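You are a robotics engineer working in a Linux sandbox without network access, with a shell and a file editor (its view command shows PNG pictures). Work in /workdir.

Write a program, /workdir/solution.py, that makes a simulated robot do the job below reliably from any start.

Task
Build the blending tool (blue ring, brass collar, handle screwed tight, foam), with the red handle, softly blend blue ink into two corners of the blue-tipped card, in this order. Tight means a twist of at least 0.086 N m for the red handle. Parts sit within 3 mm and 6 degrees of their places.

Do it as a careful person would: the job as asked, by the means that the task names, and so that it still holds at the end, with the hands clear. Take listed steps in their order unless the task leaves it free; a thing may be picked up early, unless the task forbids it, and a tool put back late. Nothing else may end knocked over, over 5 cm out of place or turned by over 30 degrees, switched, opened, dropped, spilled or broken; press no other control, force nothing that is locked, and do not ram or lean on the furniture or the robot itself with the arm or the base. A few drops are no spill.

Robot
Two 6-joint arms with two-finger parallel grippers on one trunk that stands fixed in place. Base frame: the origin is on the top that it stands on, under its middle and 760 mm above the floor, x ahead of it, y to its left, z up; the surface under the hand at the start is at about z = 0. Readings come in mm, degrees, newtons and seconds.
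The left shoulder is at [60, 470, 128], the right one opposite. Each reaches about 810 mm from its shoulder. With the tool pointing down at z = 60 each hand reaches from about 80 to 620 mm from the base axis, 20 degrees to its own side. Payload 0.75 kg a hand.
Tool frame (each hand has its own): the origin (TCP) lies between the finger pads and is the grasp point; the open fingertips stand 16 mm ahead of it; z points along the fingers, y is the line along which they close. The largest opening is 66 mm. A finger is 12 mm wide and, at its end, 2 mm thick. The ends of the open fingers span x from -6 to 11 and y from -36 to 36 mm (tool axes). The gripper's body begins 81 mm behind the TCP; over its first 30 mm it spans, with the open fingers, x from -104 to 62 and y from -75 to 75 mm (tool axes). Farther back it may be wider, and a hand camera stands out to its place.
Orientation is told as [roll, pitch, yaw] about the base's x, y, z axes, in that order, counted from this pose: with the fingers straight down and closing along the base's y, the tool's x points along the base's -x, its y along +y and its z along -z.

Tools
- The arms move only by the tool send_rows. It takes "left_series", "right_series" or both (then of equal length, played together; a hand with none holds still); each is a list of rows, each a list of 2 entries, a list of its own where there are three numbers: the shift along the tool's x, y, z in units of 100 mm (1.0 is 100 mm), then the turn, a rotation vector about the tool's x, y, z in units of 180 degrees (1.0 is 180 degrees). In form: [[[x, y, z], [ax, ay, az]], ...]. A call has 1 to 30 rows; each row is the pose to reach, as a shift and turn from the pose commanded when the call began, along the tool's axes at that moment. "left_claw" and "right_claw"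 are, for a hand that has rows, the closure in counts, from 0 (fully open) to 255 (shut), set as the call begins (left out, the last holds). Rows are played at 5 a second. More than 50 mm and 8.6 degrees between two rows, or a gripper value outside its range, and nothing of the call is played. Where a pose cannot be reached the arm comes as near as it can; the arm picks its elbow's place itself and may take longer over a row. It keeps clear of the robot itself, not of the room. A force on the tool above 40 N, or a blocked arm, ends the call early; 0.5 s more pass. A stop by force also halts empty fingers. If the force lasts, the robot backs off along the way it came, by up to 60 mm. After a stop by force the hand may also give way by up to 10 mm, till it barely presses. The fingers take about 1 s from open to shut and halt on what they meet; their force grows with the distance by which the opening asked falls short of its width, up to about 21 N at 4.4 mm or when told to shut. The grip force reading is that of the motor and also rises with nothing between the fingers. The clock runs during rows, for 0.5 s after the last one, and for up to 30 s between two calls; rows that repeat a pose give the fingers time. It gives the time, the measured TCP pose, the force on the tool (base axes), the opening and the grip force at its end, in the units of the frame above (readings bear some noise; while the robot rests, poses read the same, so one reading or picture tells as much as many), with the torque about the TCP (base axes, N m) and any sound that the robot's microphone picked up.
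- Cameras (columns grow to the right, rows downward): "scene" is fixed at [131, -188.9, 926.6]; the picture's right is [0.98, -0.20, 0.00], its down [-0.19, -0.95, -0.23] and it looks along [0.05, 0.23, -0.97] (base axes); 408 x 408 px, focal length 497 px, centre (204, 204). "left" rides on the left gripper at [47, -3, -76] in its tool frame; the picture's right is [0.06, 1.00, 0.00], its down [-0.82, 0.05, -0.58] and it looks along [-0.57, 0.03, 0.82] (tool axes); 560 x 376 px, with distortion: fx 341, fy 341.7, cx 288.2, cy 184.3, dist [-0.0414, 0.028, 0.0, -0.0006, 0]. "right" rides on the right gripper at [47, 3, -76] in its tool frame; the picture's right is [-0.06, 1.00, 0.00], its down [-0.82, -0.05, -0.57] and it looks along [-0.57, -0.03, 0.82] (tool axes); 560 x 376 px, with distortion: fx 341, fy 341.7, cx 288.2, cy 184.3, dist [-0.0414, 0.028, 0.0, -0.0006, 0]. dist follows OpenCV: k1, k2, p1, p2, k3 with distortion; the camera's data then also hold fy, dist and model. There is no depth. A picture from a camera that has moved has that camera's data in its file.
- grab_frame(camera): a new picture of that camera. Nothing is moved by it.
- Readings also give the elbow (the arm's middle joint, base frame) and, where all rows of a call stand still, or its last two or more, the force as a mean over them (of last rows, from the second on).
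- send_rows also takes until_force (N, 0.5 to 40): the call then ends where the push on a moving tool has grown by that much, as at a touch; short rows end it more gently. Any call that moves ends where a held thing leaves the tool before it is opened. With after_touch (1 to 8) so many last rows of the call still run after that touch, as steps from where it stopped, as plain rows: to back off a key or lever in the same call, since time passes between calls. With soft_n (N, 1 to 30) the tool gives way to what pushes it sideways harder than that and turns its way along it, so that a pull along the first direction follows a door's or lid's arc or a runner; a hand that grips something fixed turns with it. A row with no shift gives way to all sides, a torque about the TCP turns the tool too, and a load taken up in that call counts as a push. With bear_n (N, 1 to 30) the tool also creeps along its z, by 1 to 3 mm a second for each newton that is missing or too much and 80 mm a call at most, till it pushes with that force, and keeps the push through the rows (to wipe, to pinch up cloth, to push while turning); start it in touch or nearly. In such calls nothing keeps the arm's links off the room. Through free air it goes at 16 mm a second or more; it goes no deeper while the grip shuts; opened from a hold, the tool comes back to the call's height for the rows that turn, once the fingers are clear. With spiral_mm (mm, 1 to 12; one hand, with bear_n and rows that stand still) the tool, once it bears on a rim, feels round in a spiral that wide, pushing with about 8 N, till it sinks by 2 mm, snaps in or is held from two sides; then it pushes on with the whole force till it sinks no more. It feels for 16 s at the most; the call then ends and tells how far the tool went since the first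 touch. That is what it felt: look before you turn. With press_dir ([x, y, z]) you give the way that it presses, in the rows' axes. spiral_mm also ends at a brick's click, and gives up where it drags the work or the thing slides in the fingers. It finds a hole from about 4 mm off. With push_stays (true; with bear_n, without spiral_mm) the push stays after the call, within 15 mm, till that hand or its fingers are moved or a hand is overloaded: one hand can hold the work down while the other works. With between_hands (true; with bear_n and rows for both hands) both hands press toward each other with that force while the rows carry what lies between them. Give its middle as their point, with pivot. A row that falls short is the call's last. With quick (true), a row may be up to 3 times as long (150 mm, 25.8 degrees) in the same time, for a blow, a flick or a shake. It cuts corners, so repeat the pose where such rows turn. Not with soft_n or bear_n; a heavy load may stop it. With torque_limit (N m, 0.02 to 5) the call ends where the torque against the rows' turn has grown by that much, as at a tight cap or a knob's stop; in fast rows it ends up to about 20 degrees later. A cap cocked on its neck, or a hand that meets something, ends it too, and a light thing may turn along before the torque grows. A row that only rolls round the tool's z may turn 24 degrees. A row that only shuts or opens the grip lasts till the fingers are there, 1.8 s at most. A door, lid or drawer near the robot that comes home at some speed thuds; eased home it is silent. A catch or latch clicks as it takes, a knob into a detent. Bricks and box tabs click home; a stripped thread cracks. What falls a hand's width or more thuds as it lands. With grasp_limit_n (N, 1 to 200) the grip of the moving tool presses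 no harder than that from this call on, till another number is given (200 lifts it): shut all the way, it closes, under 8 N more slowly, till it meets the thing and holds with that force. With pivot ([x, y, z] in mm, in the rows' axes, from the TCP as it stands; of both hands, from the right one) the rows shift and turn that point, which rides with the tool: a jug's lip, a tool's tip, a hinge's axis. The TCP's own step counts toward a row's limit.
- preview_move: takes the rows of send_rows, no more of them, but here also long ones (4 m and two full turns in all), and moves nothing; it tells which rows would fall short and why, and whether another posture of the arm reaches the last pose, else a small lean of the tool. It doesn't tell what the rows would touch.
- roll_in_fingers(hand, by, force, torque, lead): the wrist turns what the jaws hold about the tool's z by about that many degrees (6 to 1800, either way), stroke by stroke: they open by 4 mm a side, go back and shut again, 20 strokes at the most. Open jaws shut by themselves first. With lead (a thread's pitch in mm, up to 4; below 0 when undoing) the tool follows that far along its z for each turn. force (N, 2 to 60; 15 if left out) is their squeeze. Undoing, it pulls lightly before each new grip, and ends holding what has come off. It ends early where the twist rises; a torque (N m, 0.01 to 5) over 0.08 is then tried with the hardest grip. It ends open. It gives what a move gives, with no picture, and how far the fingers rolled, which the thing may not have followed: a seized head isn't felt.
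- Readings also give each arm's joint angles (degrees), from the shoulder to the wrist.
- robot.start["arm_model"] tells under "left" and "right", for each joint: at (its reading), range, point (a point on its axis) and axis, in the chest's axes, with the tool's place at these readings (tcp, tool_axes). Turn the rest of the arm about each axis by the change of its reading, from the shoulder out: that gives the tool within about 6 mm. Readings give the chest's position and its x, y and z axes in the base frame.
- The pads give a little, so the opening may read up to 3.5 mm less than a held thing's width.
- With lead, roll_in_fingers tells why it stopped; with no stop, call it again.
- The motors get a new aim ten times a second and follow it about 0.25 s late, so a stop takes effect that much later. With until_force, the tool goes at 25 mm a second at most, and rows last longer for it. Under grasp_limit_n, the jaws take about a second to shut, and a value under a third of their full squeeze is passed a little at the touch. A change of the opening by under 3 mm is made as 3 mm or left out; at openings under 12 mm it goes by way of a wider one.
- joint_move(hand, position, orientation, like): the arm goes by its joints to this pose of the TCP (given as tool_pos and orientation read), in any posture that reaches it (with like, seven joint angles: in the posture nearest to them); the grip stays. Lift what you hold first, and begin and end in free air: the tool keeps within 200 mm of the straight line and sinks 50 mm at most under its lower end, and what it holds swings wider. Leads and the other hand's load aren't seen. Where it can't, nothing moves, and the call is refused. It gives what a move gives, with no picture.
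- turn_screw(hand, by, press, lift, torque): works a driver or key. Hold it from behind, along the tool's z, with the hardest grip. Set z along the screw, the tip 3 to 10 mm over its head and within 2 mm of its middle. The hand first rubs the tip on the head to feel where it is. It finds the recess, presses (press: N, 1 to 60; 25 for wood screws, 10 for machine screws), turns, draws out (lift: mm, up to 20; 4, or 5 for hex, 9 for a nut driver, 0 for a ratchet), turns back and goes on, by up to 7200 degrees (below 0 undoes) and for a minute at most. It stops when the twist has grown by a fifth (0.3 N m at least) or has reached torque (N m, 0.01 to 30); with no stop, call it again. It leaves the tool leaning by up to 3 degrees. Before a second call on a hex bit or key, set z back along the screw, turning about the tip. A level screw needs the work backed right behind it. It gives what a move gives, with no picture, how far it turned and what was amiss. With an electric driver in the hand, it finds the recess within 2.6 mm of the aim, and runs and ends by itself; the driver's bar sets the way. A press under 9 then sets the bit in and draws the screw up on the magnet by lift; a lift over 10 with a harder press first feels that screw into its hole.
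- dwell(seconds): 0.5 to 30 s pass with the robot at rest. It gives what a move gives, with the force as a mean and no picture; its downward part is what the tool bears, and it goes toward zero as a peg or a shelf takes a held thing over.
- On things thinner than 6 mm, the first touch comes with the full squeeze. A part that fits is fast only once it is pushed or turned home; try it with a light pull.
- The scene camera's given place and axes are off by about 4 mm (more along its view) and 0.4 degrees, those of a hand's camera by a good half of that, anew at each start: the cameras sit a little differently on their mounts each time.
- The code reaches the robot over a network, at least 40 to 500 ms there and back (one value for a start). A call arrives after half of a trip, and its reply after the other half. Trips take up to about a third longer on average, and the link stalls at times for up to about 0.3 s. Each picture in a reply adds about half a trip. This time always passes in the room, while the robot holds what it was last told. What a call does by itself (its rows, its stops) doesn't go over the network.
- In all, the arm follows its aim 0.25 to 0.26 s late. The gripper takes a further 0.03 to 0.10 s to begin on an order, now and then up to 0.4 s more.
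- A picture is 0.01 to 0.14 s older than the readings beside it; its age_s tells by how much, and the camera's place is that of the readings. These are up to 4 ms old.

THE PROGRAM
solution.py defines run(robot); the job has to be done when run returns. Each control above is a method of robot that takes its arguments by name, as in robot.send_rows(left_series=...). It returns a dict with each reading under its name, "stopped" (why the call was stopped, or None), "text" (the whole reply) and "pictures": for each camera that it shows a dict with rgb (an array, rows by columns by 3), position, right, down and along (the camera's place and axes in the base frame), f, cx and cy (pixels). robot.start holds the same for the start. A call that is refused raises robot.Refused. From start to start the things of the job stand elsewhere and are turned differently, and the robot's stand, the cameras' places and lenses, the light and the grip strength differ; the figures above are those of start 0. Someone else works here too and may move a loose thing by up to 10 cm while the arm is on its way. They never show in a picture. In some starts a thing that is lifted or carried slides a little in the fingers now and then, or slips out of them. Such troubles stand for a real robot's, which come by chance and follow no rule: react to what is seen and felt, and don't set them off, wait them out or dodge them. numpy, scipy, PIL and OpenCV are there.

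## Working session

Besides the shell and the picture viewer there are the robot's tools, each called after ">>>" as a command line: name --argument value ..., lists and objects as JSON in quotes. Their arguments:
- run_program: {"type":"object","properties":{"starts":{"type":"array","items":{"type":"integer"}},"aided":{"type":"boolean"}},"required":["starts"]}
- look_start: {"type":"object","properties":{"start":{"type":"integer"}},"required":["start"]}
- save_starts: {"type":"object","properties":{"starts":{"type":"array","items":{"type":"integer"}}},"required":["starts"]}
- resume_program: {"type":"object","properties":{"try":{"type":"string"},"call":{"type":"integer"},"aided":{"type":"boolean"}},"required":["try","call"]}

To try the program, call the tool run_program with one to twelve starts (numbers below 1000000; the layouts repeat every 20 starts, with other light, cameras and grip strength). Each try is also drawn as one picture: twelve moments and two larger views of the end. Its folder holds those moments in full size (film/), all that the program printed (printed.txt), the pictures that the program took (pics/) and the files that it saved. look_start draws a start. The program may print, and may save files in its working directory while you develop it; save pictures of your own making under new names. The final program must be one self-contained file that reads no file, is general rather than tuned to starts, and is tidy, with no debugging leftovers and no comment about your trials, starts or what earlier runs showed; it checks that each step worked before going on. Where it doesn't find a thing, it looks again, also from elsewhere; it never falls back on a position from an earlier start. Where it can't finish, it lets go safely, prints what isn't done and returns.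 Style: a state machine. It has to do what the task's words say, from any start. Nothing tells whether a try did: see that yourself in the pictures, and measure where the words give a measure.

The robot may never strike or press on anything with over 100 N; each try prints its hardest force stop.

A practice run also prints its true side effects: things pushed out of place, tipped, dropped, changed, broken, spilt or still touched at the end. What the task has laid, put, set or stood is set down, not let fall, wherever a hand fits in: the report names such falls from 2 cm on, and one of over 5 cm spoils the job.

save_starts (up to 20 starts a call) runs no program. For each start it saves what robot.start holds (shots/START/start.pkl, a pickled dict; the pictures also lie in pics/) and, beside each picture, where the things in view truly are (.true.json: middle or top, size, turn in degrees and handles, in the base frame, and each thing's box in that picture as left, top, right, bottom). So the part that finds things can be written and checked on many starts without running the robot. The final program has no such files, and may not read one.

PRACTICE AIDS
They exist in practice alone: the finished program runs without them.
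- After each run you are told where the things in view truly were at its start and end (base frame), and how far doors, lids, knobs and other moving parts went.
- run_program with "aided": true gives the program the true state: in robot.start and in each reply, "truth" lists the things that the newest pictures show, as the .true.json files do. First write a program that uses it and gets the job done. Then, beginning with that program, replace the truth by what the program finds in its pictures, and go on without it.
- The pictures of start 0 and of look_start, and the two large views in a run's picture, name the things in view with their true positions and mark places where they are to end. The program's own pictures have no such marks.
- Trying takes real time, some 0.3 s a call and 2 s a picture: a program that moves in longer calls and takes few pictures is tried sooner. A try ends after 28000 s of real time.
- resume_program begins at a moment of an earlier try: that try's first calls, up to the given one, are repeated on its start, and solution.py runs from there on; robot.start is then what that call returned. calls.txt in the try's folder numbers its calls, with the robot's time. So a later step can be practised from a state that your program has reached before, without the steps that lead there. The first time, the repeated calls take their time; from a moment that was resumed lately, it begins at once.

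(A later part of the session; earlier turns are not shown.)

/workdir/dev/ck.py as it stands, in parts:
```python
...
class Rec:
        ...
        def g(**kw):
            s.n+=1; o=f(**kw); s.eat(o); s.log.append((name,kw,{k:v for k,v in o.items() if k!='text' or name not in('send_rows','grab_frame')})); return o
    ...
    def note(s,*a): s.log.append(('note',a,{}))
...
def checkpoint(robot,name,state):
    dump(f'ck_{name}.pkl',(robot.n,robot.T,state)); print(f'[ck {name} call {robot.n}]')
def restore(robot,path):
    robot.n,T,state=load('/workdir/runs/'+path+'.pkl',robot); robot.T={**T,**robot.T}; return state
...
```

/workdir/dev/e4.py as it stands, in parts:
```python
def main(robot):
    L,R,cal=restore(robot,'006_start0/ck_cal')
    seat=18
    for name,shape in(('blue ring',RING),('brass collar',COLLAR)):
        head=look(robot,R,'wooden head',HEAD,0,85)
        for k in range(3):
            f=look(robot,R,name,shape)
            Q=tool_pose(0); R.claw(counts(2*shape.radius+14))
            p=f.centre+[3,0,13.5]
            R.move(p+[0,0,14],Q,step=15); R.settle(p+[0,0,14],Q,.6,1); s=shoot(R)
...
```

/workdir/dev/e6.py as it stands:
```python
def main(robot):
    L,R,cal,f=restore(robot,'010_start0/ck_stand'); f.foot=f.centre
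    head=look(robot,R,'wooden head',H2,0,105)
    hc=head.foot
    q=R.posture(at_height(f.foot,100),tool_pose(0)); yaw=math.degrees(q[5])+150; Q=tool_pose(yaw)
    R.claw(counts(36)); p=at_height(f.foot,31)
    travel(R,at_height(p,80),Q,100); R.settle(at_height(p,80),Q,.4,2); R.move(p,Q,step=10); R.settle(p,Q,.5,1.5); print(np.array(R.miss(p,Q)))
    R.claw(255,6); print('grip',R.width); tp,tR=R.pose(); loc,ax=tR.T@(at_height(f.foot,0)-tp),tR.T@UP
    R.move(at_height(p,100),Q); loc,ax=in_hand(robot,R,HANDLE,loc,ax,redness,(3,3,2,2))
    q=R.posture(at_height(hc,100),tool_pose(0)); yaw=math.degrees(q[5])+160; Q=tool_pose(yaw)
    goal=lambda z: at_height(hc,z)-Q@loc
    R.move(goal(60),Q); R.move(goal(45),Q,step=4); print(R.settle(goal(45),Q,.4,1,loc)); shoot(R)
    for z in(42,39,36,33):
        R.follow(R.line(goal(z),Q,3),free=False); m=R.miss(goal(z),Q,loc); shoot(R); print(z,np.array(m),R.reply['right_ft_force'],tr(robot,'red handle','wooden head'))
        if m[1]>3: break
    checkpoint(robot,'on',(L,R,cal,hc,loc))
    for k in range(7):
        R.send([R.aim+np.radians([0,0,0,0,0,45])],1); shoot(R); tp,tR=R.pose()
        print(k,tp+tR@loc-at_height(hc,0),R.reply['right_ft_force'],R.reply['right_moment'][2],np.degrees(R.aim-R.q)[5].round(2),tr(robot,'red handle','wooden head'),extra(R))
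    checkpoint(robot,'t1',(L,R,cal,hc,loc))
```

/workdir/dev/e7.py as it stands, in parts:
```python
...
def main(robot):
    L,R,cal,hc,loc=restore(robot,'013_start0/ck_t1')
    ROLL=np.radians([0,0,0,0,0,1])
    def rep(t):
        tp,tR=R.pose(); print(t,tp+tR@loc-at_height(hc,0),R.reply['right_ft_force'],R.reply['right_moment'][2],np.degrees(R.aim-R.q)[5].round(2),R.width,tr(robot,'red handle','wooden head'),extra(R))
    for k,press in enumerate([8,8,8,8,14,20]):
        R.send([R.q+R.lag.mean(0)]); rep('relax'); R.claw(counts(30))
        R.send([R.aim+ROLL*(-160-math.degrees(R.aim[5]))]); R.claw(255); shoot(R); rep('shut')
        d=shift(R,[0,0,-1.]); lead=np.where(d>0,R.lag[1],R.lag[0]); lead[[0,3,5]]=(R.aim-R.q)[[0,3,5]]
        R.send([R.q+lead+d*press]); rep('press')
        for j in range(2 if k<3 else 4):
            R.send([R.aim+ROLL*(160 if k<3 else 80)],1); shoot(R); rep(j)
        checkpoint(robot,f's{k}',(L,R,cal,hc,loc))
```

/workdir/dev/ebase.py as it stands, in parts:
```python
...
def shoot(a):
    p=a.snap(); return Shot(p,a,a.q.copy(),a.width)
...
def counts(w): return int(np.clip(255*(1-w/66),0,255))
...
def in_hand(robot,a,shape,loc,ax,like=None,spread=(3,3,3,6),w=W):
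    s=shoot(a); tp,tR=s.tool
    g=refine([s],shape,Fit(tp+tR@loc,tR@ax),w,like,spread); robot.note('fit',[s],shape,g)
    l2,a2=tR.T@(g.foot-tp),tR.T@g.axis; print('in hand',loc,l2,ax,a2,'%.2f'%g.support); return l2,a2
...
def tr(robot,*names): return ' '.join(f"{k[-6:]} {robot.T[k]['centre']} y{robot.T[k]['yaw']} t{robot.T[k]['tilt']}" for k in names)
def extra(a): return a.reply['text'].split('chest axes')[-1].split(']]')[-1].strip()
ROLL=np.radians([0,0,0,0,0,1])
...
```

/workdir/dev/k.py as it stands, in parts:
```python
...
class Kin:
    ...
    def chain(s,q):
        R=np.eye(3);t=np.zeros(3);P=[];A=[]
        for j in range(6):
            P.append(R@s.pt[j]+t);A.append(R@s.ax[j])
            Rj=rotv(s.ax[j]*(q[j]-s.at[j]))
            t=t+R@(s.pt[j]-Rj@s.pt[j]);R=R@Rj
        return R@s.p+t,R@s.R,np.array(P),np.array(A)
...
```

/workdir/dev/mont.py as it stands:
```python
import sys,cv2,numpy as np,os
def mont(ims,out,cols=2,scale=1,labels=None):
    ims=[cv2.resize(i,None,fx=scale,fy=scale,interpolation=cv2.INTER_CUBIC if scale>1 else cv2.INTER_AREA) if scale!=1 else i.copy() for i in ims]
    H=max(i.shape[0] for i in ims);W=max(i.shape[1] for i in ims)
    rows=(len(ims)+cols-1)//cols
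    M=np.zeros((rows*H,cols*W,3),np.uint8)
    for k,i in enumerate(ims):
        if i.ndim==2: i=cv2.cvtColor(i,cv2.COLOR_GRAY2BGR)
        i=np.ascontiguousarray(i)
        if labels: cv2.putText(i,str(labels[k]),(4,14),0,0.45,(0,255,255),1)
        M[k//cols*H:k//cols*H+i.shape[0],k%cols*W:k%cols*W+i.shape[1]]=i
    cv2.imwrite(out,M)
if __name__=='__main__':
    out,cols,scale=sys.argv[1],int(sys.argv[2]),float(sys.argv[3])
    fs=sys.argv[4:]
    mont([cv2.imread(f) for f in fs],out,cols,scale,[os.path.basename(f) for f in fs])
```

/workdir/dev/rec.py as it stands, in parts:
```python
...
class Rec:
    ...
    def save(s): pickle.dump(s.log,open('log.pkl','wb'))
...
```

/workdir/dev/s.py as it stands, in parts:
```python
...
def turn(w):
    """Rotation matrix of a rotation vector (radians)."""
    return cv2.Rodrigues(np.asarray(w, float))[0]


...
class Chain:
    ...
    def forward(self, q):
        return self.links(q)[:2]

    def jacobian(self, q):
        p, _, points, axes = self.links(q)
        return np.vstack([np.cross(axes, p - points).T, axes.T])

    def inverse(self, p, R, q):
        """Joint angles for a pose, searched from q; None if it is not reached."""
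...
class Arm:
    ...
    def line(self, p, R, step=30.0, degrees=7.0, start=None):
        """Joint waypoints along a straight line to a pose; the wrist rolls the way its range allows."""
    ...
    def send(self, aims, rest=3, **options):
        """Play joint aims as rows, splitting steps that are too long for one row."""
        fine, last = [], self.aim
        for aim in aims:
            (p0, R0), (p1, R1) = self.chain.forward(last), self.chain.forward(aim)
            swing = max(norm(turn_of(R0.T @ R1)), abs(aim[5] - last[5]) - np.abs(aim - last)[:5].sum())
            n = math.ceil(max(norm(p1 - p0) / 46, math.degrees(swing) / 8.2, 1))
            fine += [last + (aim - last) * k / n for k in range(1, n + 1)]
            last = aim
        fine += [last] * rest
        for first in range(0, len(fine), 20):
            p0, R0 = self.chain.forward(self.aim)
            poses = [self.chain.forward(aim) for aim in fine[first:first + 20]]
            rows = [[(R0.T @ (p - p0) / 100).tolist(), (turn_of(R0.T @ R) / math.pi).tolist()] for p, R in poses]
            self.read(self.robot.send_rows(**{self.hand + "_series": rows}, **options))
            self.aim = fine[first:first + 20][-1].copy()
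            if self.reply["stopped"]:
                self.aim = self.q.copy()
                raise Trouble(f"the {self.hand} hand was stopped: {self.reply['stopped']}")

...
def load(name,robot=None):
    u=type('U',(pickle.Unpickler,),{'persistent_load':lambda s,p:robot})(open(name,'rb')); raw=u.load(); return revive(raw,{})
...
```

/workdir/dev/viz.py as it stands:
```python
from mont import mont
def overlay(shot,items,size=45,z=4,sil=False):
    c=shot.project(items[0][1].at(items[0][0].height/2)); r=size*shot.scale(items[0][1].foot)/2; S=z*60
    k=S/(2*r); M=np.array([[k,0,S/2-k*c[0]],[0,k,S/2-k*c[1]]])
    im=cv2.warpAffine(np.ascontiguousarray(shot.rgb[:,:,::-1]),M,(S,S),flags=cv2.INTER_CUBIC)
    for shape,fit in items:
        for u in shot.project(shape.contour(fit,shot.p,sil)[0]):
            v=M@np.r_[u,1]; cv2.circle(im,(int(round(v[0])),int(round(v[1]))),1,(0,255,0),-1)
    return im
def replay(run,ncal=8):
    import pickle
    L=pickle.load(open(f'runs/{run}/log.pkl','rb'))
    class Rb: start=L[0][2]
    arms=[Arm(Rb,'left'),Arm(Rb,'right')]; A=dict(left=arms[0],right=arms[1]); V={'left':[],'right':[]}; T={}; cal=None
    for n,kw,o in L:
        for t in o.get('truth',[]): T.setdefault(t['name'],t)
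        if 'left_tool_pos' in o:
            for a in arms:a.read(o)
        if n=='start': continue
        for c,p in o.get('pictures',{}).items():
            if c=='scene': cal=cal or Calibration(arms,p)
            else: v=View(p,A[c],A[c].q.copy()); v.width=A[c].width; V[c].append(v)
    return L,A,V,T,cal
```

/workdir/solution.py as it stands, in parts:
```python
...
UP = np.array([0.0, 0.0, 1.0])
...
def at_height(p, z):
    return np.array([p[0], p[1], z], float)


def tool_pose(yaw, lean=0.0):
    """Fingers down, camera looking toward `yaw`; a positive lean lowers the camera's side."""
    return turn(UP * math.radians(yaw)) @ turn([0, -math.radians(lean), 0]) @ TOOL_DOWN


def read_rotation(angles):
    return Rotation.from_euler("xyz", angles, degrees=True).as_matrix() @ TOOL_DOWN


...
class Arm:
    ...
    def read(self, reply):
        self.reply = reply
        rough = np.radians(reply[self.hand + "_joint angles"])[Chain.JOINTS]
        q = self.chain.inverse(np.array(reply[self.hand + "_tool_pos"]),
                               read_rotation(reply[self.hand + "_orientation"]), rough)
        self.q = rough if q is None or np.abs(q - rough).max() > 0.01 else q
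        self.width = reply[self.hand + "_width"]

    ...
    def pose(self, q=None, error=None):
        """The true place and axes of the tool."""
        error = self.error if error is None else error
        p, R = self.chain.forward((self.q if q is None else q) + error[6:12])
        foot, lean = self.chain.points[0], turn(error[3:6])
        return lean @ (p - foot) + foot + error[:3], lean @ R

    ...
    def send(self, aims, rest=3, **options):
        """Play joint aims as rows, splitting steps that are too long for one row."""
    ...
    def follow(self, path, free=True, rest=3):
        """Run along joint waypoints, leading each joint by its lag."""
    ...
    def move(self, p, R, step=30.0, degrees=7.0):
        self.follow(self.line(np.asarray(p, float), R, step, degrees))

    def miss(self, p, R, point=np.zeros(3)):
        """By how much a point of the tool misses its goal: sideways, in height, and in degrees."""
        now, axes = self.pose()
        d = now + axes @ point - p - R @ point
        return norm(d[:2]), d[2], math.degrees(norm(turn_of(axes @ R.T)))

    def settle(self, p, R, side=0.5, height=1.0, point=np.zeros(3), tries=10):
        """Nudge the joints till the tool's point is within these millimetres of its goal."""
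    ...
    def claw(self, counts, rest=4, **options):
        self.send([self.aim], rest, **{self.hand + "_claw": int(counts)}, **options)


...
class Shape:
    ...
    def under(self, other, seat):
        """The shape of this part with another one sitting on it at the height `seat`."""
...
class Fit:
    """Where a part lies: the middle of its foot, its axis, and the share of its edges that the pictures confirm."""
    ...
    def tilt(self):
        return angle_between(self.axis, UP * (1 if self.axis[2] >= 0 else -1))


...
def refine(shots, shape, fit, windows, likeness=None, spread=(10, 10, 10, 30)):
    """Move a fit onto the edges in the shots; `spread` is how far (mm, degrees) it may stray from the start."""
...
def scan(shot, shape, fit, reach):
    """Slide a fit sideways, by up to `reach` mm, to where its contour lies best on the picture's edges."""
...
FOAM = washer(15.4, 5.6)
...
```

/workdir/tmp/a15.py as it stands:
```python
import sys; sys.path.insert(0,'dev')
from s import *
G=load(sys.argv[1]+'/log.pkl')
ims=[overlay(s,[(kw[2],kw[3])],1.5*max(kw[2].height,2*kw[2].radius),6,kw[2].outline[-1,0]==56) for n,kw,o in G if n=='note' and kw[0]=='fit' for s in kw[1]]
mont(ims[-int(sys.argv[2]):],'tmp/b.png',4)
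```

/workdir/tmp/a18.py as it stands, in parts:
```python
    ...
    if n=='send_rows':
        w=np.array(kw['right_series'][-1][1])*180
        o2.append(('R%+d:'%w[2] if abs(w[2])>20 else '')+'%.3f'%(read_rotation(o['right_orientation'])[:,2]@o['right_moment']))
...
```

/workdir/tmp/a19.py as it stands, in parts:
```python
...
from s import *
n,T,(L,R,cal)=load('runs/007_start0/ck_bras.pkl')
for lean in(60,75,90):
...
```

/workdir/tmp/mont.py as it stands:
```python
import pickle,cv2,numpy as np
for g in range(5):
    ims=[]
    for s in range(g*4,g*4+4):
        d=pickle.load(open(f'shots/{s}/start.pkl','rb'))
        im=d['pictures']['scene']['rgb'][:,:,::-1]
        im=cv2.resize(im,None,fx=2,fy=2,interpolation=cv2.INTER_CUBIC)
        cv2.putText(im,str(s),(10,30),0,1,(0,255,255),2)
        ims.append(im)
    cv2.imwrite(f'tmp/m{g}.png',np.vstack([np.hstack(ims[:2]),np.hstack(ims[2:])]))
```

View /workdir/tmp/a.png

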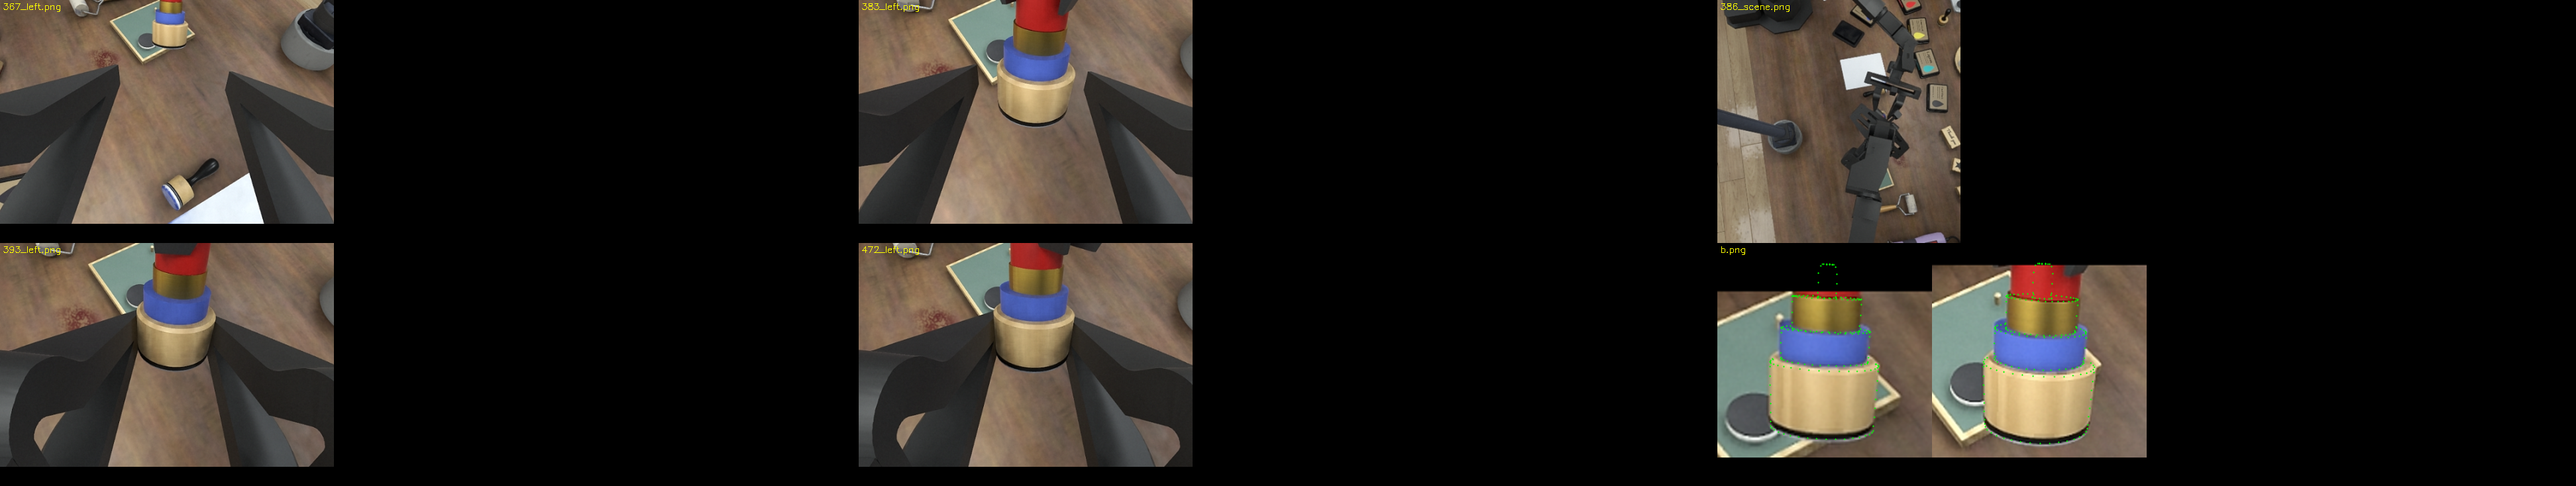

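```bash
cd /workdir
cat > dev/e10.py <<'E'
def main(robot):
    L,R,cal,loc=restore(robot,'017_start0/ck_held')
    def rel(): shoot(L); return 'q5 %d rel %d tilt %d'%(math.degrees(R.q[5]),(robot.T['red handle']['yaw']-robot.T['wooden head']['yaw'])%360-360,robot.T['red handle']['tilt'])
    def mom(): return '%.3f'%(read_rotation(R.reply['right_orientation'])[:,2]@R.reply['right_moment'])
    def regrip(to):
        R.claw(counts(30)); R.send([R.aim+ROLL*(to-math.degrees(R.aim[5]))]); R.claw(255); print(' regrip',rel(),R.width)
    R.send([R.aim+ROLL*140]); print(rel())
    for lim in(.03,.05,.07,.09,.11,.13,.16):
        try: R.send([R.aim+ROLL*3*k for k in range(1,20 if lim>.06 else 30)],1,torque_limit=lim); print(lim,'no stop',rel(),mom()); 
        except Trouble as e: print(lim,str(e)[28:150],rel(),mom())
        regrip(-10)
    o=robot.roll_in_fingers(hand='right',by=120,torque=.12,lead=.8); R.read(o); print({k:v for k,v in o.items() if not k.startswith(('left','right_','chest','truth','text'))},rel())
E
cat src/*.py dev/ck.py dev/ebase.py dev/e10.py > solution.py
```

```text
(no output)
```

>>> resume_program --try "017_start0" --call 332 --aided true

```text
start 0: the program ran to its end; ended at 650 s after 48 calls; force stops 0; side effects: blender kit is still touched; picture: runs/018_start0/film.png
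truly, at the start (base frame, mm): wooden head middle [345.0, -118.0, 22.0], turned -4.0 degrees; blue ring middle [258.0, -61.0, 4.0], turned 131.0 degrees; brass collar middle [419.0, -17.0, 4.0], turned -79.0 degrees; fresh foam disc middle [260.0, -131.0, 12.0], turned -83.0 degrees; red handle middle [184.0, -60.0, 9.0], turned 156.0 degrees; white card with a blue corner middle [289.0, 177.0, 1.0], its own corners [[220.0, 231.0, 0.0], [219.0, 123.0, 0.0], [359.0, 122.0, 0.0], [359.0, 230.0, 0.0]], 100% lying open; blue foam pad middle [342.0, 99.0, 19.0], turned -84.0 degrees; blending tool for blue ink middle [303.0, 94.0, 13.0], turned -84.0 degrees; black ink pad lid middle [504.0, 35.0, 12.0], turned -106.0 degrees; black ink pad middle [504.0, 35.0, 8.0], turned -106.0 degrees; teal ink pad lid middle [500.0, 160.0, 12.0], turned -87.0 degrees; rubber stamp middle [505.0, -100.0, 12.0], turned -76.0 degrees; teal ink pad middle [500.0, 160.0, 8.0], turned -87.0 degrees; heat tool switch middle [355.0, -386.0, 55.0], turned to -12.0 degrees (shut -12.0, open 12.0); blending parts board middle [238.0, -161.0, 9.0], turned 97.0 degrees; craft heat tool middle [296.0, -385.0, 25.0], turned -90.0 degrees
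truly, at the end (base frame, mm): wooden head middle [281.0, -25.0, 151.0], turned 60.0 degrees; blue ring middle [280.0, -26.0, 152.0], turned -165.0 degrees; brass collar middle [278.0, -29.0, 159.0], turned -17.0 degrees; fresh foam disc middle [260.0, -131.0, 12.0], turned -83.0 degrees; red handle middle [271.0, -42.0, 187.0], turned -155.0 degrees; white card with a blue corner middle [289.0, 177.0, 1.0], its own corners [[220.0, 231.0, 0.0], [219.0, 123.0, 0.0], [359.0, 122.0, 0.0], [359.0, 230.0, 0.0]], 100% lying open; blending tool for blue ink middle [303.0, 94.0, 13.0], turned -84.0 degrees; blending parts board middle [238.0, -161.0, 9.0], turned 97.0 degrees; black ink pad lid middle [504.0, 35.0, 12.0], turned -106.0 degrees; black ink pad middle [504.0, 35.0, 8.0], turned -106.0 degrees; rubber stamp middle [505.0, -100.0, 12.0], turned -76.0 degrees; rubber roller middle [335.0, -270.0, 16.0], turned to 1.8 degrees (shut 0.0, open 360.0); ink roller middle [267.0, -270.0, 7.0], turned -90.0 degrees; teal ink pad lid middle [500.0, 160.0, 12.0], turned -87.0 degrees; teal ink pad middle [500.0, 160.0, 8.0], turned -87.0 degrees; star stamp middle [505.0, -190.0, 12.0], turned -117.0 degrees
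truly, parts that move: heat tool switch turns from -12 (shut) to 12 (open) degrees: -12 at the start, -12 to -12 on the way, -12 at the end; rubber roller turns from 0 (shut) to 360 (open) degrees: 1.8 at the start, 1.8 to 1.8 on the way, 1.8 at the end
q5 -10 rel -137 tilt 29
0.03 no stop q5 76 rel -214 tilt 29 -0.235
 regrip q5 -9 rel -214 tilt 29 16.3
0.05 stopped in row 7 (right hand): the torque grew by the amount asked; the commanded pose is now the measured one q5 8 rel -214 tilt 29 0.109
 regrip q5 -10 rel -214 tilt 29 16.3
0.07 no stop q5 45 rel -214 tilt 29 -0.214
 regrip q5 -10 rel -214 tilt 29 16.7
0.09 no stop q5 46 rel -214 tilt 29 -0.071
 regrip q5 -10 rel -214 tilt 29 16.7
0.11 no stop q5 45 rel -215 tilt 29 -0.134
 regrip q5 -10 rel -215 tilt 29 16.7
0.13 no stop q5 45 rel -215 tilt 29 -0.135
 regrip q5 -10 rel -215 tilt 29 16.7
0.16 no stop q5 45 rel -216 tilt 29 -0.209
 regrip q5 -10 rel -215 tilt 29 16.7
{'stopped': 'the twist at the wrist rose to the torque asked for', 'time_s': 649.5, 'fingers rolled': 22.0, 'strokes': 2, 'pictures': {}} q5 10 rel -215 tilt 29
```

```bash
cd /workdir
cat > dev/e11.py <<'E'
def main(robot):
    L,R,cal,loc=restore(robot,'017_start0/ck_held')
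    def rel(): shoot(L); return 'q5 %d rel %d tilt %d'%(math.degrees(R.q[5]),(robot.T['red handle']['yaw']-robot.T['wooden head']['yaw'])%360-360,robot.T['red handle']['tilt'])
    print(rel(),np.degrees(R.aim-R.q))
    for t in(.06,.09,.12,.12,.16,.25):
        o=robot.roll_in_fingers(hand='right',by=400 if t<.2 else 100,torque=t,lead=.8); R.read(o); R.aim[5]=R.q[5]
        print(t,{k:v for k,v in o.items() if not k.startswith(('left','right','chest','truth','text','pic'))},rel(),R.width,np.degrees(R.aim-R.q))
    R.send([R.aim]); print(np.degrees(R.aim-R.q))
    R.claw(255); shoot(R); L.claw(counts(52)); p,Q=L.pose(); L.move(p-60*Q[:,2],Q); S=[shoot(L)]; L.move(p-110*Q[:,2],Q); S.append(shoot(L))
    tp,tR=R.pose(); guess=Fit(tp+tR@loc,-tR[:,2]); g=refine(S,H3,guess,(3,2,1.5,1,.7,.5),spread=(5,5,5,3)); robot.note('fit',S,H3,g); print('seen by left',g.foot-guess.foot,g.axis-guess.axis,g.support)
    L.move([300,400,250],tool_pose(0))
    loc,ax=in_hand(robot,R,H3,loc,-UP,None,(2,2,2,2),(2,1.5,1,.7,.5))
    checkpoint(robot,'tight',(L,R,cal,loc,ax))
E
cat src/*.py dev/ck.py dev/ebase.py dev/e11.py > solution.py
```

```text
(no output)
```

>>> resume_program --try "017_start0" --call 332 --aided true

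```text
start 0: the program ran to its end; ended at 728 s after 23 calls; force stops 0; side effects: none; picture: runs/019_start0/film.png
truly, at the start (base frame, mm): wooden head middle [345.0, -118.0, 22.0], turned -4.0 degrees; blue ring middle [258.0, -61.0, 4.0], turned 131.0 degrees; brass collar middle [419.0, -17.0, 4.0], turned -79.0 degrees; fresh foam disc middle [260.0, -131.0, 12.0], turned -83.0 degrees; red handle middle [184.0, -60.0, 9.0], turned 156.0 degrees; white card with a blue corner middle [289.0, 177.0, 1.0], its own corners [[220.0, 231.0, 0.0], [219.0, 123.0, 0.0], [359.0, 122.0, 0.0], [359.0, 230.0, 0.0]], 100% lying open; blue foam pad middle [342.0, 99.0, 19.0], turned -84.0 degrees; blending tool for blue ink middle [303.0, 94.0, 13.0], turned -84.0 degrees; black ink pad lid middle [504.0, 35.0, 12.0], turned -106.0 degrees; black ink pad middle [504.0, 35.0, 8.0], turned -106.0 degrees; teal ink pad lid middle [500.0, 160.0, 12.0], turned -87.0 degrees; rubber stamp middle [505.0, -100.0, 12.0], turned -76.0 degrees; teal ink pad middle [500.0, 160.0, 8.0], turned -87.0 degrees; heat tool switch middle [355.0, -386.0, 55.0], turned to -12.0 degrees (shut -12.0, open 12.0); blending parts board middle [238.0, -161.0, 9.0], turned 97.0 degrees; craft heat tool middle [296.0, -385.0, 25.0], turned -90.0 degrees
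truly, at the end (base frame, mm): wooden head middle [282.0, -22.0, 147.0], turned 49.0 degrees; blue ring middle [282.0, -24.0, 148.0], turned -175.0 degrees; brass collar middle [279.0, -27.0, 154.0], turned -24.0 degrees; fresh foam disc middle [260.0, -131.0, 12.0], turned -83.0 degrees; red handle middle [272.0, -42.0, 182.0], turned -159.0 degrees; white card with a blue corner middle [289.0, 177.0, 1.0], its own corners [[220.0, 231.0, 0.0], [219.0, 123.0, 0.0], [359.0, 122.0, 0.0], [359.0, 230.0, 0.0]], 100% lying open; blending parts board middle [238.0, -161.0, 9.0], turned 97.0 degrees; blending tool for blue ink middle [303.0, 94.0, 13.0], turned -84.0 degrees; blue foam pad middle [342.0, 99.0, 19.0], turned -84.0 degrees; blue ink pad lid middle [343.0, 385.0, 7.0], turned -49.0 degrees; blue ink pad middle [267.0, 321.0, 8.0], turned -44.0 degrees; ink roller middle [267.0, -270.0, 7.0], turned -90.0 degrees; rubber roller middle [335.0, -270.0, 16.0], turned to 1.8 degrees (shut 0.0, open 360.0); rubber stamp middle [505.0, -100.0, 12.0], turned -76.0 degrees; black ink pad lid middle [504.0, 35.0, 12.0], turned -106.0 degrees; black ink pad middle [504.0, 35.0, 8.0], turned -106.0 degrees
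truly, parts that move: heat tool switch turns from -12 (shut) to 12 (open) degrees: -12 at the start, -12 to -12 on the way, -12 at the end; rubber roller turns from 0 (shut) to 360 (open) degrees: 1.8 at the start, 1.8 to 1.8 on the way, 1.8 at the end
q5 -149 rel -3 tilt 30 [ 0.22 -1.61  0.01  0.52 -0.38 -0.59]
0.06 {'stopped': 'the twist at the wrist rose to the torque asked for', 'time_s': 553.3, 'fingers rolled': 229.0, 'strokes': 3} q5 20 rel -203 tilt 29 47.9 [-0.38 -1.04 -0.31  1.62 -0.04  0.  ]
0.09 {'stopped': 'the twist at the wrist rose to the torque asked for', 'time_s': 568.4, 'fingers rolled': 48.0, 'strokes': 2} q5 67 rel -204 tilt 29 27.4 [-0.44 -1.03 -0.36  2.32 -0.2   0.  ]
0.12 {'stopped': 'the twist at the wrist rose to the torque asked for', 'time_s': 607.3, 'fingers rolled': 150.0, 'strokes': 3} q5 98 rel -207 tilt 27 66.1 [-0.87 -1.22  0.56  2.66 -1.2   0.  ]
0.12 {'stopped': 'the twist at the wrist rose to the torque asked for', 'time_s': 638.7, 'fingers rolled': 97.0, 'strokes': 4} q5 120 rel -208 tilt 29 25.1 [-0.36 -1.21  1.22  1.14 -2.21  0.  ]
0.16 {'stopped': None, 'time_s': 700.5, 'fingers rolled': 400.0, 'strokes': 6} q5 99 rel -207 tilt 32 43.7 [-0.36 -0.89 -0.14  1.22 -0.84  0.  ]
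0.25 {'stopped': None, 'time_s': 715.5, 'fingers rolled': 100.0, 'strokes': 2} q5 139 rel -208 tilt 32 24.3 [-0.19 -0.76 -0.43  1.09 -0.53  0.  ]
[-0.15 -0.77 -0.46  0.97 -0.56  0.11]
seen by left [-1.91 -2.65 -1.85] [-0.01 -0.02 -0.01] 0.25083253857104365
in hand [-1.18  0.52 56.88] [-0.68  0.2  56.27] [-0. -0. -1.] [-0.01  0.01 -1.  ] 0.32
[ck tight call 355]
```

```bash
cd /workdir
cat > tmp/a20.py <<'E'
import sys; sys.path.insert(0,'dev')
from s import *
import matplotlib; matplotlib.use('Agg'); import matplotlib.pyplot as plt
D=[]
for run,ck in(('007','006_start0/ck_cal'),('010','007_start0/ck_bras'),('011','010_start0/ck_stand'),('012','010_start0/ck_stand'),('013','010_start0/ck_stand'),('015','013_start0/ck_t1')):
    R=load(f'runs/{ck}.pkl')[2][1]; p,Q=R.chain.forward(R.aim); aim=R.aim.copy()
    for n,kw,o in load(f'runs/{run}_start0/log.pkl'):
        if n!='send_rows': continue
        if 'right_series' in kw:
            for d,w in kw['right_series']: aim=R.chain.inverse(p+Q@np.array(d)*100,Q@turn(np.array(w)*math.pi),aim)
            p,Q=R.chain.forward(aim)
        q0=R.q; R.read(o); J=R.chain.jacobian(R.q)
        tau=-(J[:3].T@o['right_ft_force']/1000+J[3:].T@o['right_moment'])
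        D.append(np.r_[np.degrees(aim-R.q),tau,np.degrees(R.q-q0),o['right_ft_force'][2]])
D=np.array(D); fig,ax=plt.subplots(2,3,figsize=(13,7))
for j in range(6):
    a=ax.flat[j]; a.scatter(D[:,j],D[:,6+j],c=np.clip(D[:,12+j],-.5,.5),cmap='coolwarm',s=8,edgecolors=np.where(D[:,18]>8,'k','none')); a.set_title(f'j{j}'); a.grid()
plt.tight_layout(); plt.savefig('tmp/a.png',dpi=80)
E
python tmp/a20.py
```

```text
Traceback (most recent call last):
  File "/workdir/tmp/a20.py", line 3, in <module>
    import matplotlib; matplotlib.use('Agg'); import matplotlib.pyplot as plt
    ^^^^^^^^^^^^^^^^^
ModuleNotFoundError: No module named 'matplotlib'
```

View /workdir/tmp/a.png

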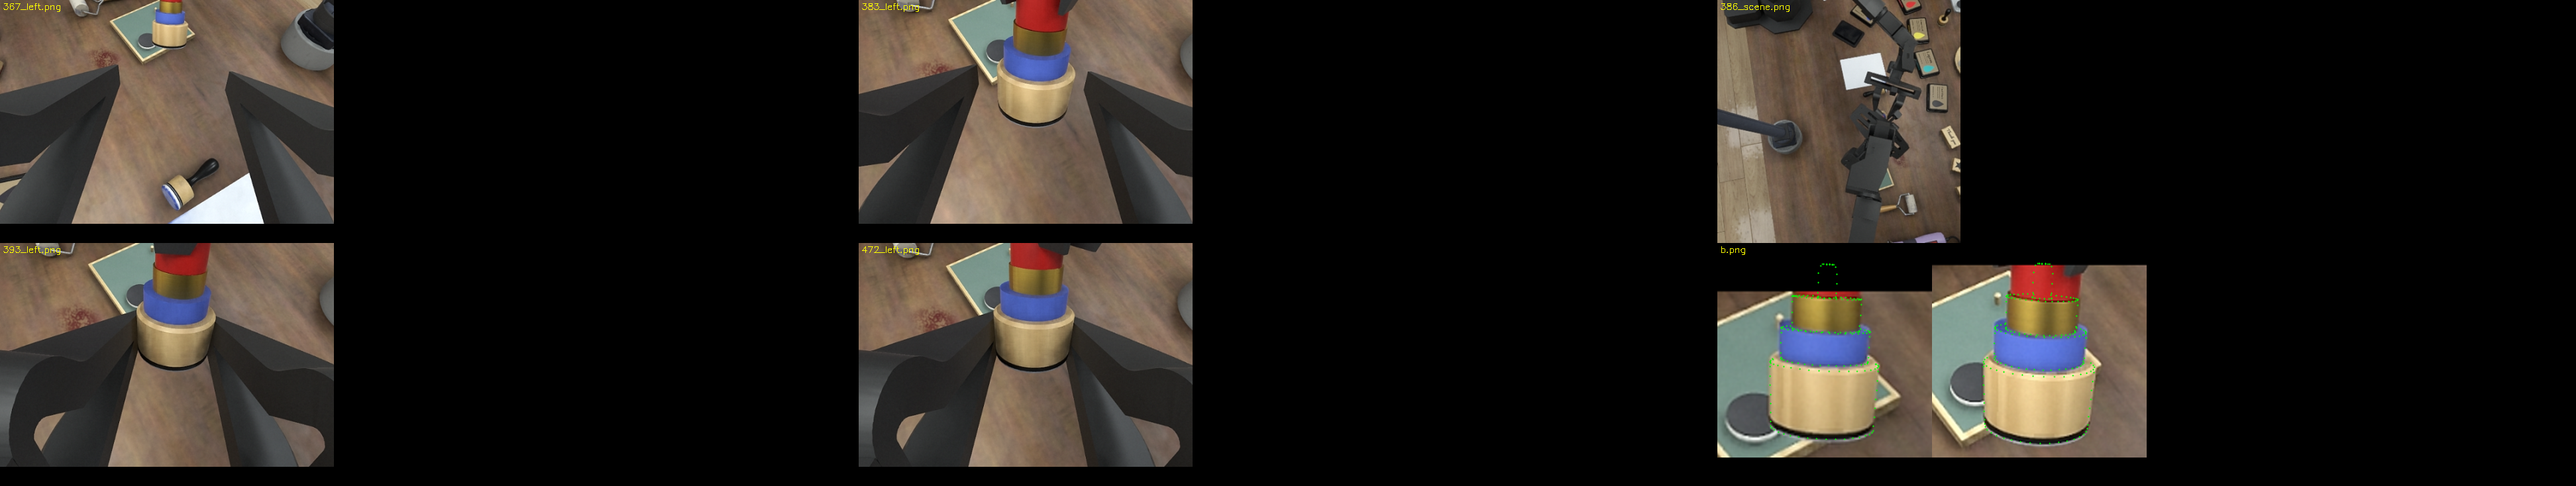

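```bash
cd /workdir && cat >> dev/viz.py <<'E'
def scatter(x,y,c=None,title='',S=340):
    im=np.full((S,S,3),255,np.uint8); x0,x1,y0,y1=x.min(),x.max(),y.min(),y.max(); f=lambda a,b:(int(10+(a-x0)/(x1-x0)*(S-20)),int(S-10-(b-y0)/(y1-y0)*(S-30)))
    cv2.line(im,f(x0,0),f(x1,0),(200,200,200)); cv2.line(im,f(0,y0),f(0,y1),(200,200,200))
    for k in range(len(x)): cv2.circle(im,f(x[k],y[k]),2,(0,0,0) if c is None else c[k],-1)
    cv2.putText(im,'%s x%.2f..%.2f y%.2f..%.2f'%(title,x0,x1,y0,y1),(4,12),0,.42,(0,0,0)); return im
E
cat src/*.py dev/ck.py dev/ebase.py dev/viz.py > dev/s.py; python - <<'E'
s=open('/workdir/tmp/a20.py').read()
s=s.replace("import matplotlib; matplotlib.use('Agg'); import matplotlib.pyplot as plt\n","")
s=s[:s.index('D=np.array(D)')]+'''D=np.array(D); np.save('tmp/D.npy',D)
mont([scatter(D[:,j],D[:,6+j],[(0,160,0) if d[18]>8 else (0,0,255) if d[12+j]>.2 else (255,0,0) if d[12+j]<-.2 else (120,120,120) for d in D],f'j{j}') for j in range(6)],'tmp/a.png',3)
'''
open('/workdir/tmp/a20.py','w').write(s)
E
python tmp/a20.py
```

```text
(no output)
```

View /workdir/tmp/a.png

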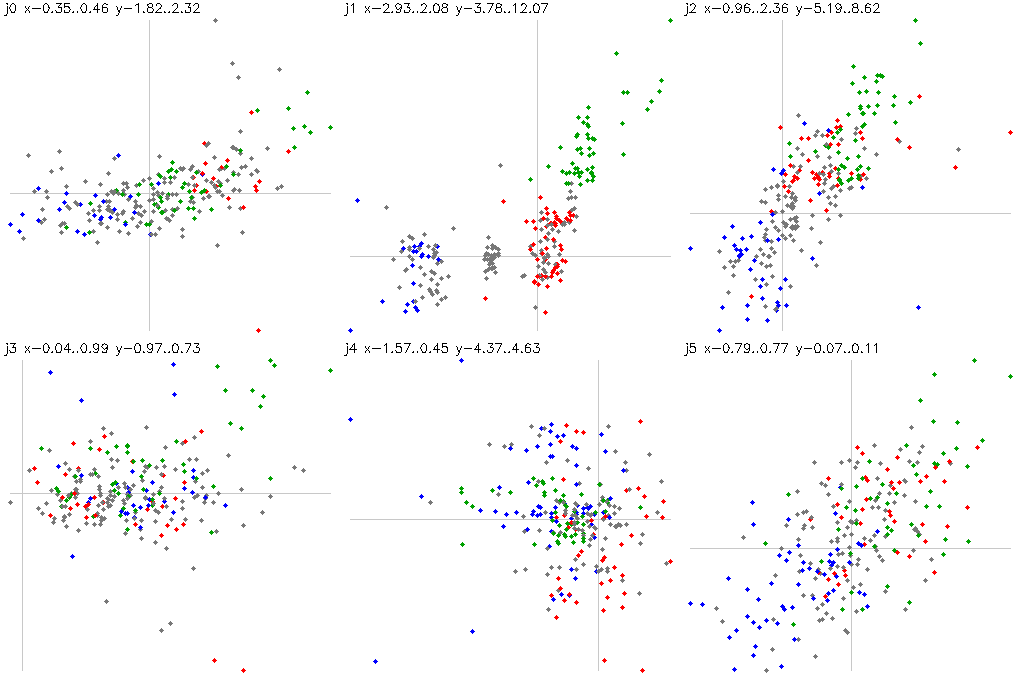

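```bash
cd /workdir
cat >> dev/ebase.py <<'E'
KP=np.degrees([5,5,5,1.2,1.2,.1])
def press(a,F,q=None):
    q=a.q if q is None else q
    t=a.chain.jacobian(q)[:3].T@(-F*UP)/1000; lead=a.lag.mean(0)
    for j in(1,2): lead[j]=a.lag[int(t[j]>0),j]
    a.send([q+lead+t/KP])
def touch(a,p,Q,pt):
    a.move(p+[0,0,12],Q,step=15); a.move(p+[0,0,4],Q,step=4); a.settle(p+[0,0,4],Q,.6,1.5,pt)
    for dz in(0,-2,-4,-6):
        a.follow(a.line(p+[0,0,dz],Q,3),free=False); m=a.miss(p+[0,0,dz],Q,pt)
        if m[1]>2 and dz<0: break
    return a.miss(p,Q,pt)
H4=FOAM.under(H3,5.6) if False else None
E
cat > dev/e12.py <<'E'
def main(robot):
    L,R,cal,loc=restore(robot,'017_start0/ck_held')
    R.send([R.aim+ROLL*160]); o=[]
    for k in range(9):
        R.send([R.aim+ROLL*9],0); o.append((round(math.degrees(R.q[5])),round(math.degrees(R.aim[5]-R.q[5]),1),round(read_rotation(R.reply['right_orientation'])[:,2]@R.reply['right_moment'],2)))
    print(np.array(o).T); shoot(L); print(tr(robot,'red handle','wooden head'))
    R.send([R.aim-ROLL*2])
    L.claw(counts(52)); p,Q=L.pose(); L.move(p-55*Q[:,2],Q); S=[shoot(L)]; L.move(p-110*Q[:,2],Q); S.append(shoot(L))
    tp,tR=R.pose(); guess=Fit(tp+tR@loc,-tR[:,2]); g=refine(S,H3,guess,(3,2,1.5,1,.7,.5),spread=(5,5,5,1)); robot.note('fit',S,H3,g); print('seen by left',g.foot-guess.foot,g.axis-guess.axis,g.support)
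    L.move([300,400,250],tool_pose(0))
    c=np.array(robot.T['fresh foam disc']['centre'])+[4,8,-3]; Q=tool_pose(0)
    R.move(c+[0,45,110],Q); s=shoot(R); f=refine([s],FOAM,scan(s,FOAM,Fit(c),10),(1.5,1,.7,.5),spread=(5,5,.3,.01)); robot.note('fit',[s],FOAM,f); print('foam',f.foot,f.support)
    loc,ax=in_hand(robot,R,H3,loc,-UP,None,(2,2,2,1),(2,1.5,1,.7,.5))
    checkpoint(robot,'tight',(L,R,cal,loc,ax))
    for F in(4,8,14,20):
        p=at_height(f.foot,15)-Q@loc; R.move(p+[0,0,25],Q); print(F,np.array(touch(R,p,Q,loc)),end=' '); press(R,F); print(np.array(R.miss(p,Q,loc)),R.reply['right_ft_force'],extra(R))
        R.move(p+[0,0,30],Q,step=8); shoot(R); print(tr(robot,'fresh foam disc','wooden head'))
        if robot.T['fresh foam disc']['centre'][2]>25: break
    checkpoint(robot,'foam',(L,R,cal,loc,ax))
    spot=np.array([290,-10,0.]); loc=loc+[0,0,5.6]; p=spot-Q@loc; R.move(p+[0,0,40],Q); shoot(R); print(np.array(touch(R,p,Q,loc))); R.send([R.q+R.lag.mean(0)]); R.claw(counts(36)); R.move(p+[0,0,90],Q); shoot(R)
    print(tr(robot,'fresh foam disc','wooden head')); R.move([280,-330,220],Q)
    for p in([290,190,200],[270,320,200],[370,130,90],[230,230,90]): L.move(p,tool_pose(0,-10)); shoot(L)
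    checkpoint(robot,'stood',(L,R,cal,spot))
E
cat src/*.py dev/ck.py dev/ebase.py dev/e12.py > solution.py
```

```text
(no output)
```

>>> resume_program --try "017_start0" --call 332 --aided true

```text
start 0: the program ran to its end; ended at 598 s after 51 calls; force stops 0; side effects: none; picture: runs/020_start0/film.png
truly, at the start (base frame, mm): wooden head middle [345.0, -118.0, 22.0], turned -4.0 degrees; blue ring middle [258.0, -61.0, 4.0], turned 131.0 degrees; brass collar middle [419.0, -17.0, 4.0], turned -79.0 degrees; fresh foam disc middle [260.0, -131.0, 12.0], turned -83.0 degrees; red handle middle [184.0, -60.0, 9.0], turned 156.0 degrees; white card with a blue corner middle [289.0, 177.0, 1.0], its own corners [[220.0, 231.0, 0.0], [219.0, 123.0, 0.0], [359.0, 122.0, 0.0], [359.0, 230.0, 0.0]], 100% lying open; blue foam pad middle [342.0, 99.0, 19.0], turned -84.0 degrees; blending tool for blue ink middle [303.0, 94.0, 13.0], turned -84.0 degrees; black ink pad lid middle [504.0, 35.0, 12.0], turned -106.0 degrees; black ink pad middle [504.0, 35.0, 8.0], turned -106.0 degrees; teal ink pad lid middle [500.0, 160.0, 12.0], turned -87.0 degrees; rubber stamp middle [505.0, -100.0, 12.0], turned -76.0 degrees; teal ink pad middle [500.0, 160.0, 8.0], turned -87.0 degrees; heat tool switch middle [355.0, -386.0, 55.0], turned to -12.0 degrees (shut -12.0, open 12.0); blending parts board middle [238.0, -161.0, 9.0], turned 97.0 degrees; craft heat tool middle [296.0, -385.0, 25.0], turned -90.0 degrees
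truly, at the end (base frame, mm): wooden head middle [285.0, -16.0, 28.0], turned 83.0 degrees; blue ring middle [285.0, -17.0, 29.0], turned -138.0 degrees; red handle middle [285.0, -15.0, 69.0], turned -128.0 degrees; white card with a blue corner middle [289.0, 177.0, 1.0], its own corners [[220.0, 231.0, 0.0], [219.0, 123.0, 0.0], [359.0, 122.0, 0.0], [359.0, 230.0, 0.0]], 100% lying open; blue ink pad middle [267.0, 321.0, 8.0], turned -44.0 degrees; blending tool for blue ink middle [303.0, 94.0, 13.0], turned -84.0 degrees; blue foam pad middle [342.0, 99.0, 19.0], turned -84.0 degrees; heat tool switch middle [355.0, -386.0, 55.0], turned to -12.0 degrees (shut -12.0, open 12.0); craft heat tool middle [296.0, -385.0, 25.0], turned -90.0 degrees; blue ink pad lid middle [343.0, 385.0, 7.0], turned -49.0 degrees; ink roller middle [267.0, -270.0, 7.0], turned -90.0 degrees; rubber roller middle [335.0, -270.0, 16.0], turned to 1.8 degrees (shut 0.0, open 360.0); blending parts board middle [238.0, -161.0, 9.0], turned 97.0 degrees; teal ink pad lid middle [500.0, 160.0, 12.0], turned -87.0 degrees; teal ink pad middle [500.0, 160.0, 8.0], turned -87.0 degrees; yellow ink pad lid middle [504.0, 282.0, 12.0], turned -97.0 degrees
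truly, parts that move: heat tool switch turns from -12 (shut) to 12 (open) degrees: -12 at the start, -12 to -12 on the way, -12 at the end; rubber roller turns from 0 (shut) to 360 (open) degrees: 1.8 at the start, 1.8 to 1.8 on the way, 1.8 at the end
[[18.   28.   37.   46.   55.   64.   72.   81.   91.  ]
 [ 0.5   0.2  -0.   -0.1  -0.1   0.2   0.8   0.5  -0.  ]
 [-0.12 -0.09 -0.05 -0.05 -0.09 -0.1  -0.18 -0.15 -0.14]]
handle [271.0, -42.0, 189.0] y-154.0 t28 n head [281.0, -25.0, 153.0] y60.0 t28
seen by left [-1.48 -1.03 -0.34] [-0.02 -0.   -0.01] 0.4970419575421979
foam [ 263.26 -125.15    9.07] 0.9171202903797926
in hand [-1.18  0.52 56.88] [-1.75  0.18 58.17] [-0. -0. -1.] [ 0.01  0.   -1.  ] 0.28
[ck tight call 354]
4 [ 0.52 -1.32  0.18] [ 0.26 -1.64  0.18] [1.7, 2.2, 10.4] 
m disc [261.0, -130.0, 44.0] y-83.0 t179 n head [257.0, -133.0, 69.0] y83.0 t1
[ck foam call 363]
[ 2.11 -1.47  0.24]
m disc [288.0, -14.0, 3.0] y-83.0 t180 n head [285.0, -16.0, 28.0] y83.0 t1
[ck stood call 383]
```

```bash
cd /workdir
python tmp/a15.py runs/020_start0 4; P=($(ls runs/020_start0/pics/*.png)); echo ${#P[@]}; python dev/mont.py tmp/a.png 3 0.95 ${P[4]} ${P[5]} ${P[7]} ${P[-4]} ${P[-3]} ${P[-2]}
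```

```text
13
```

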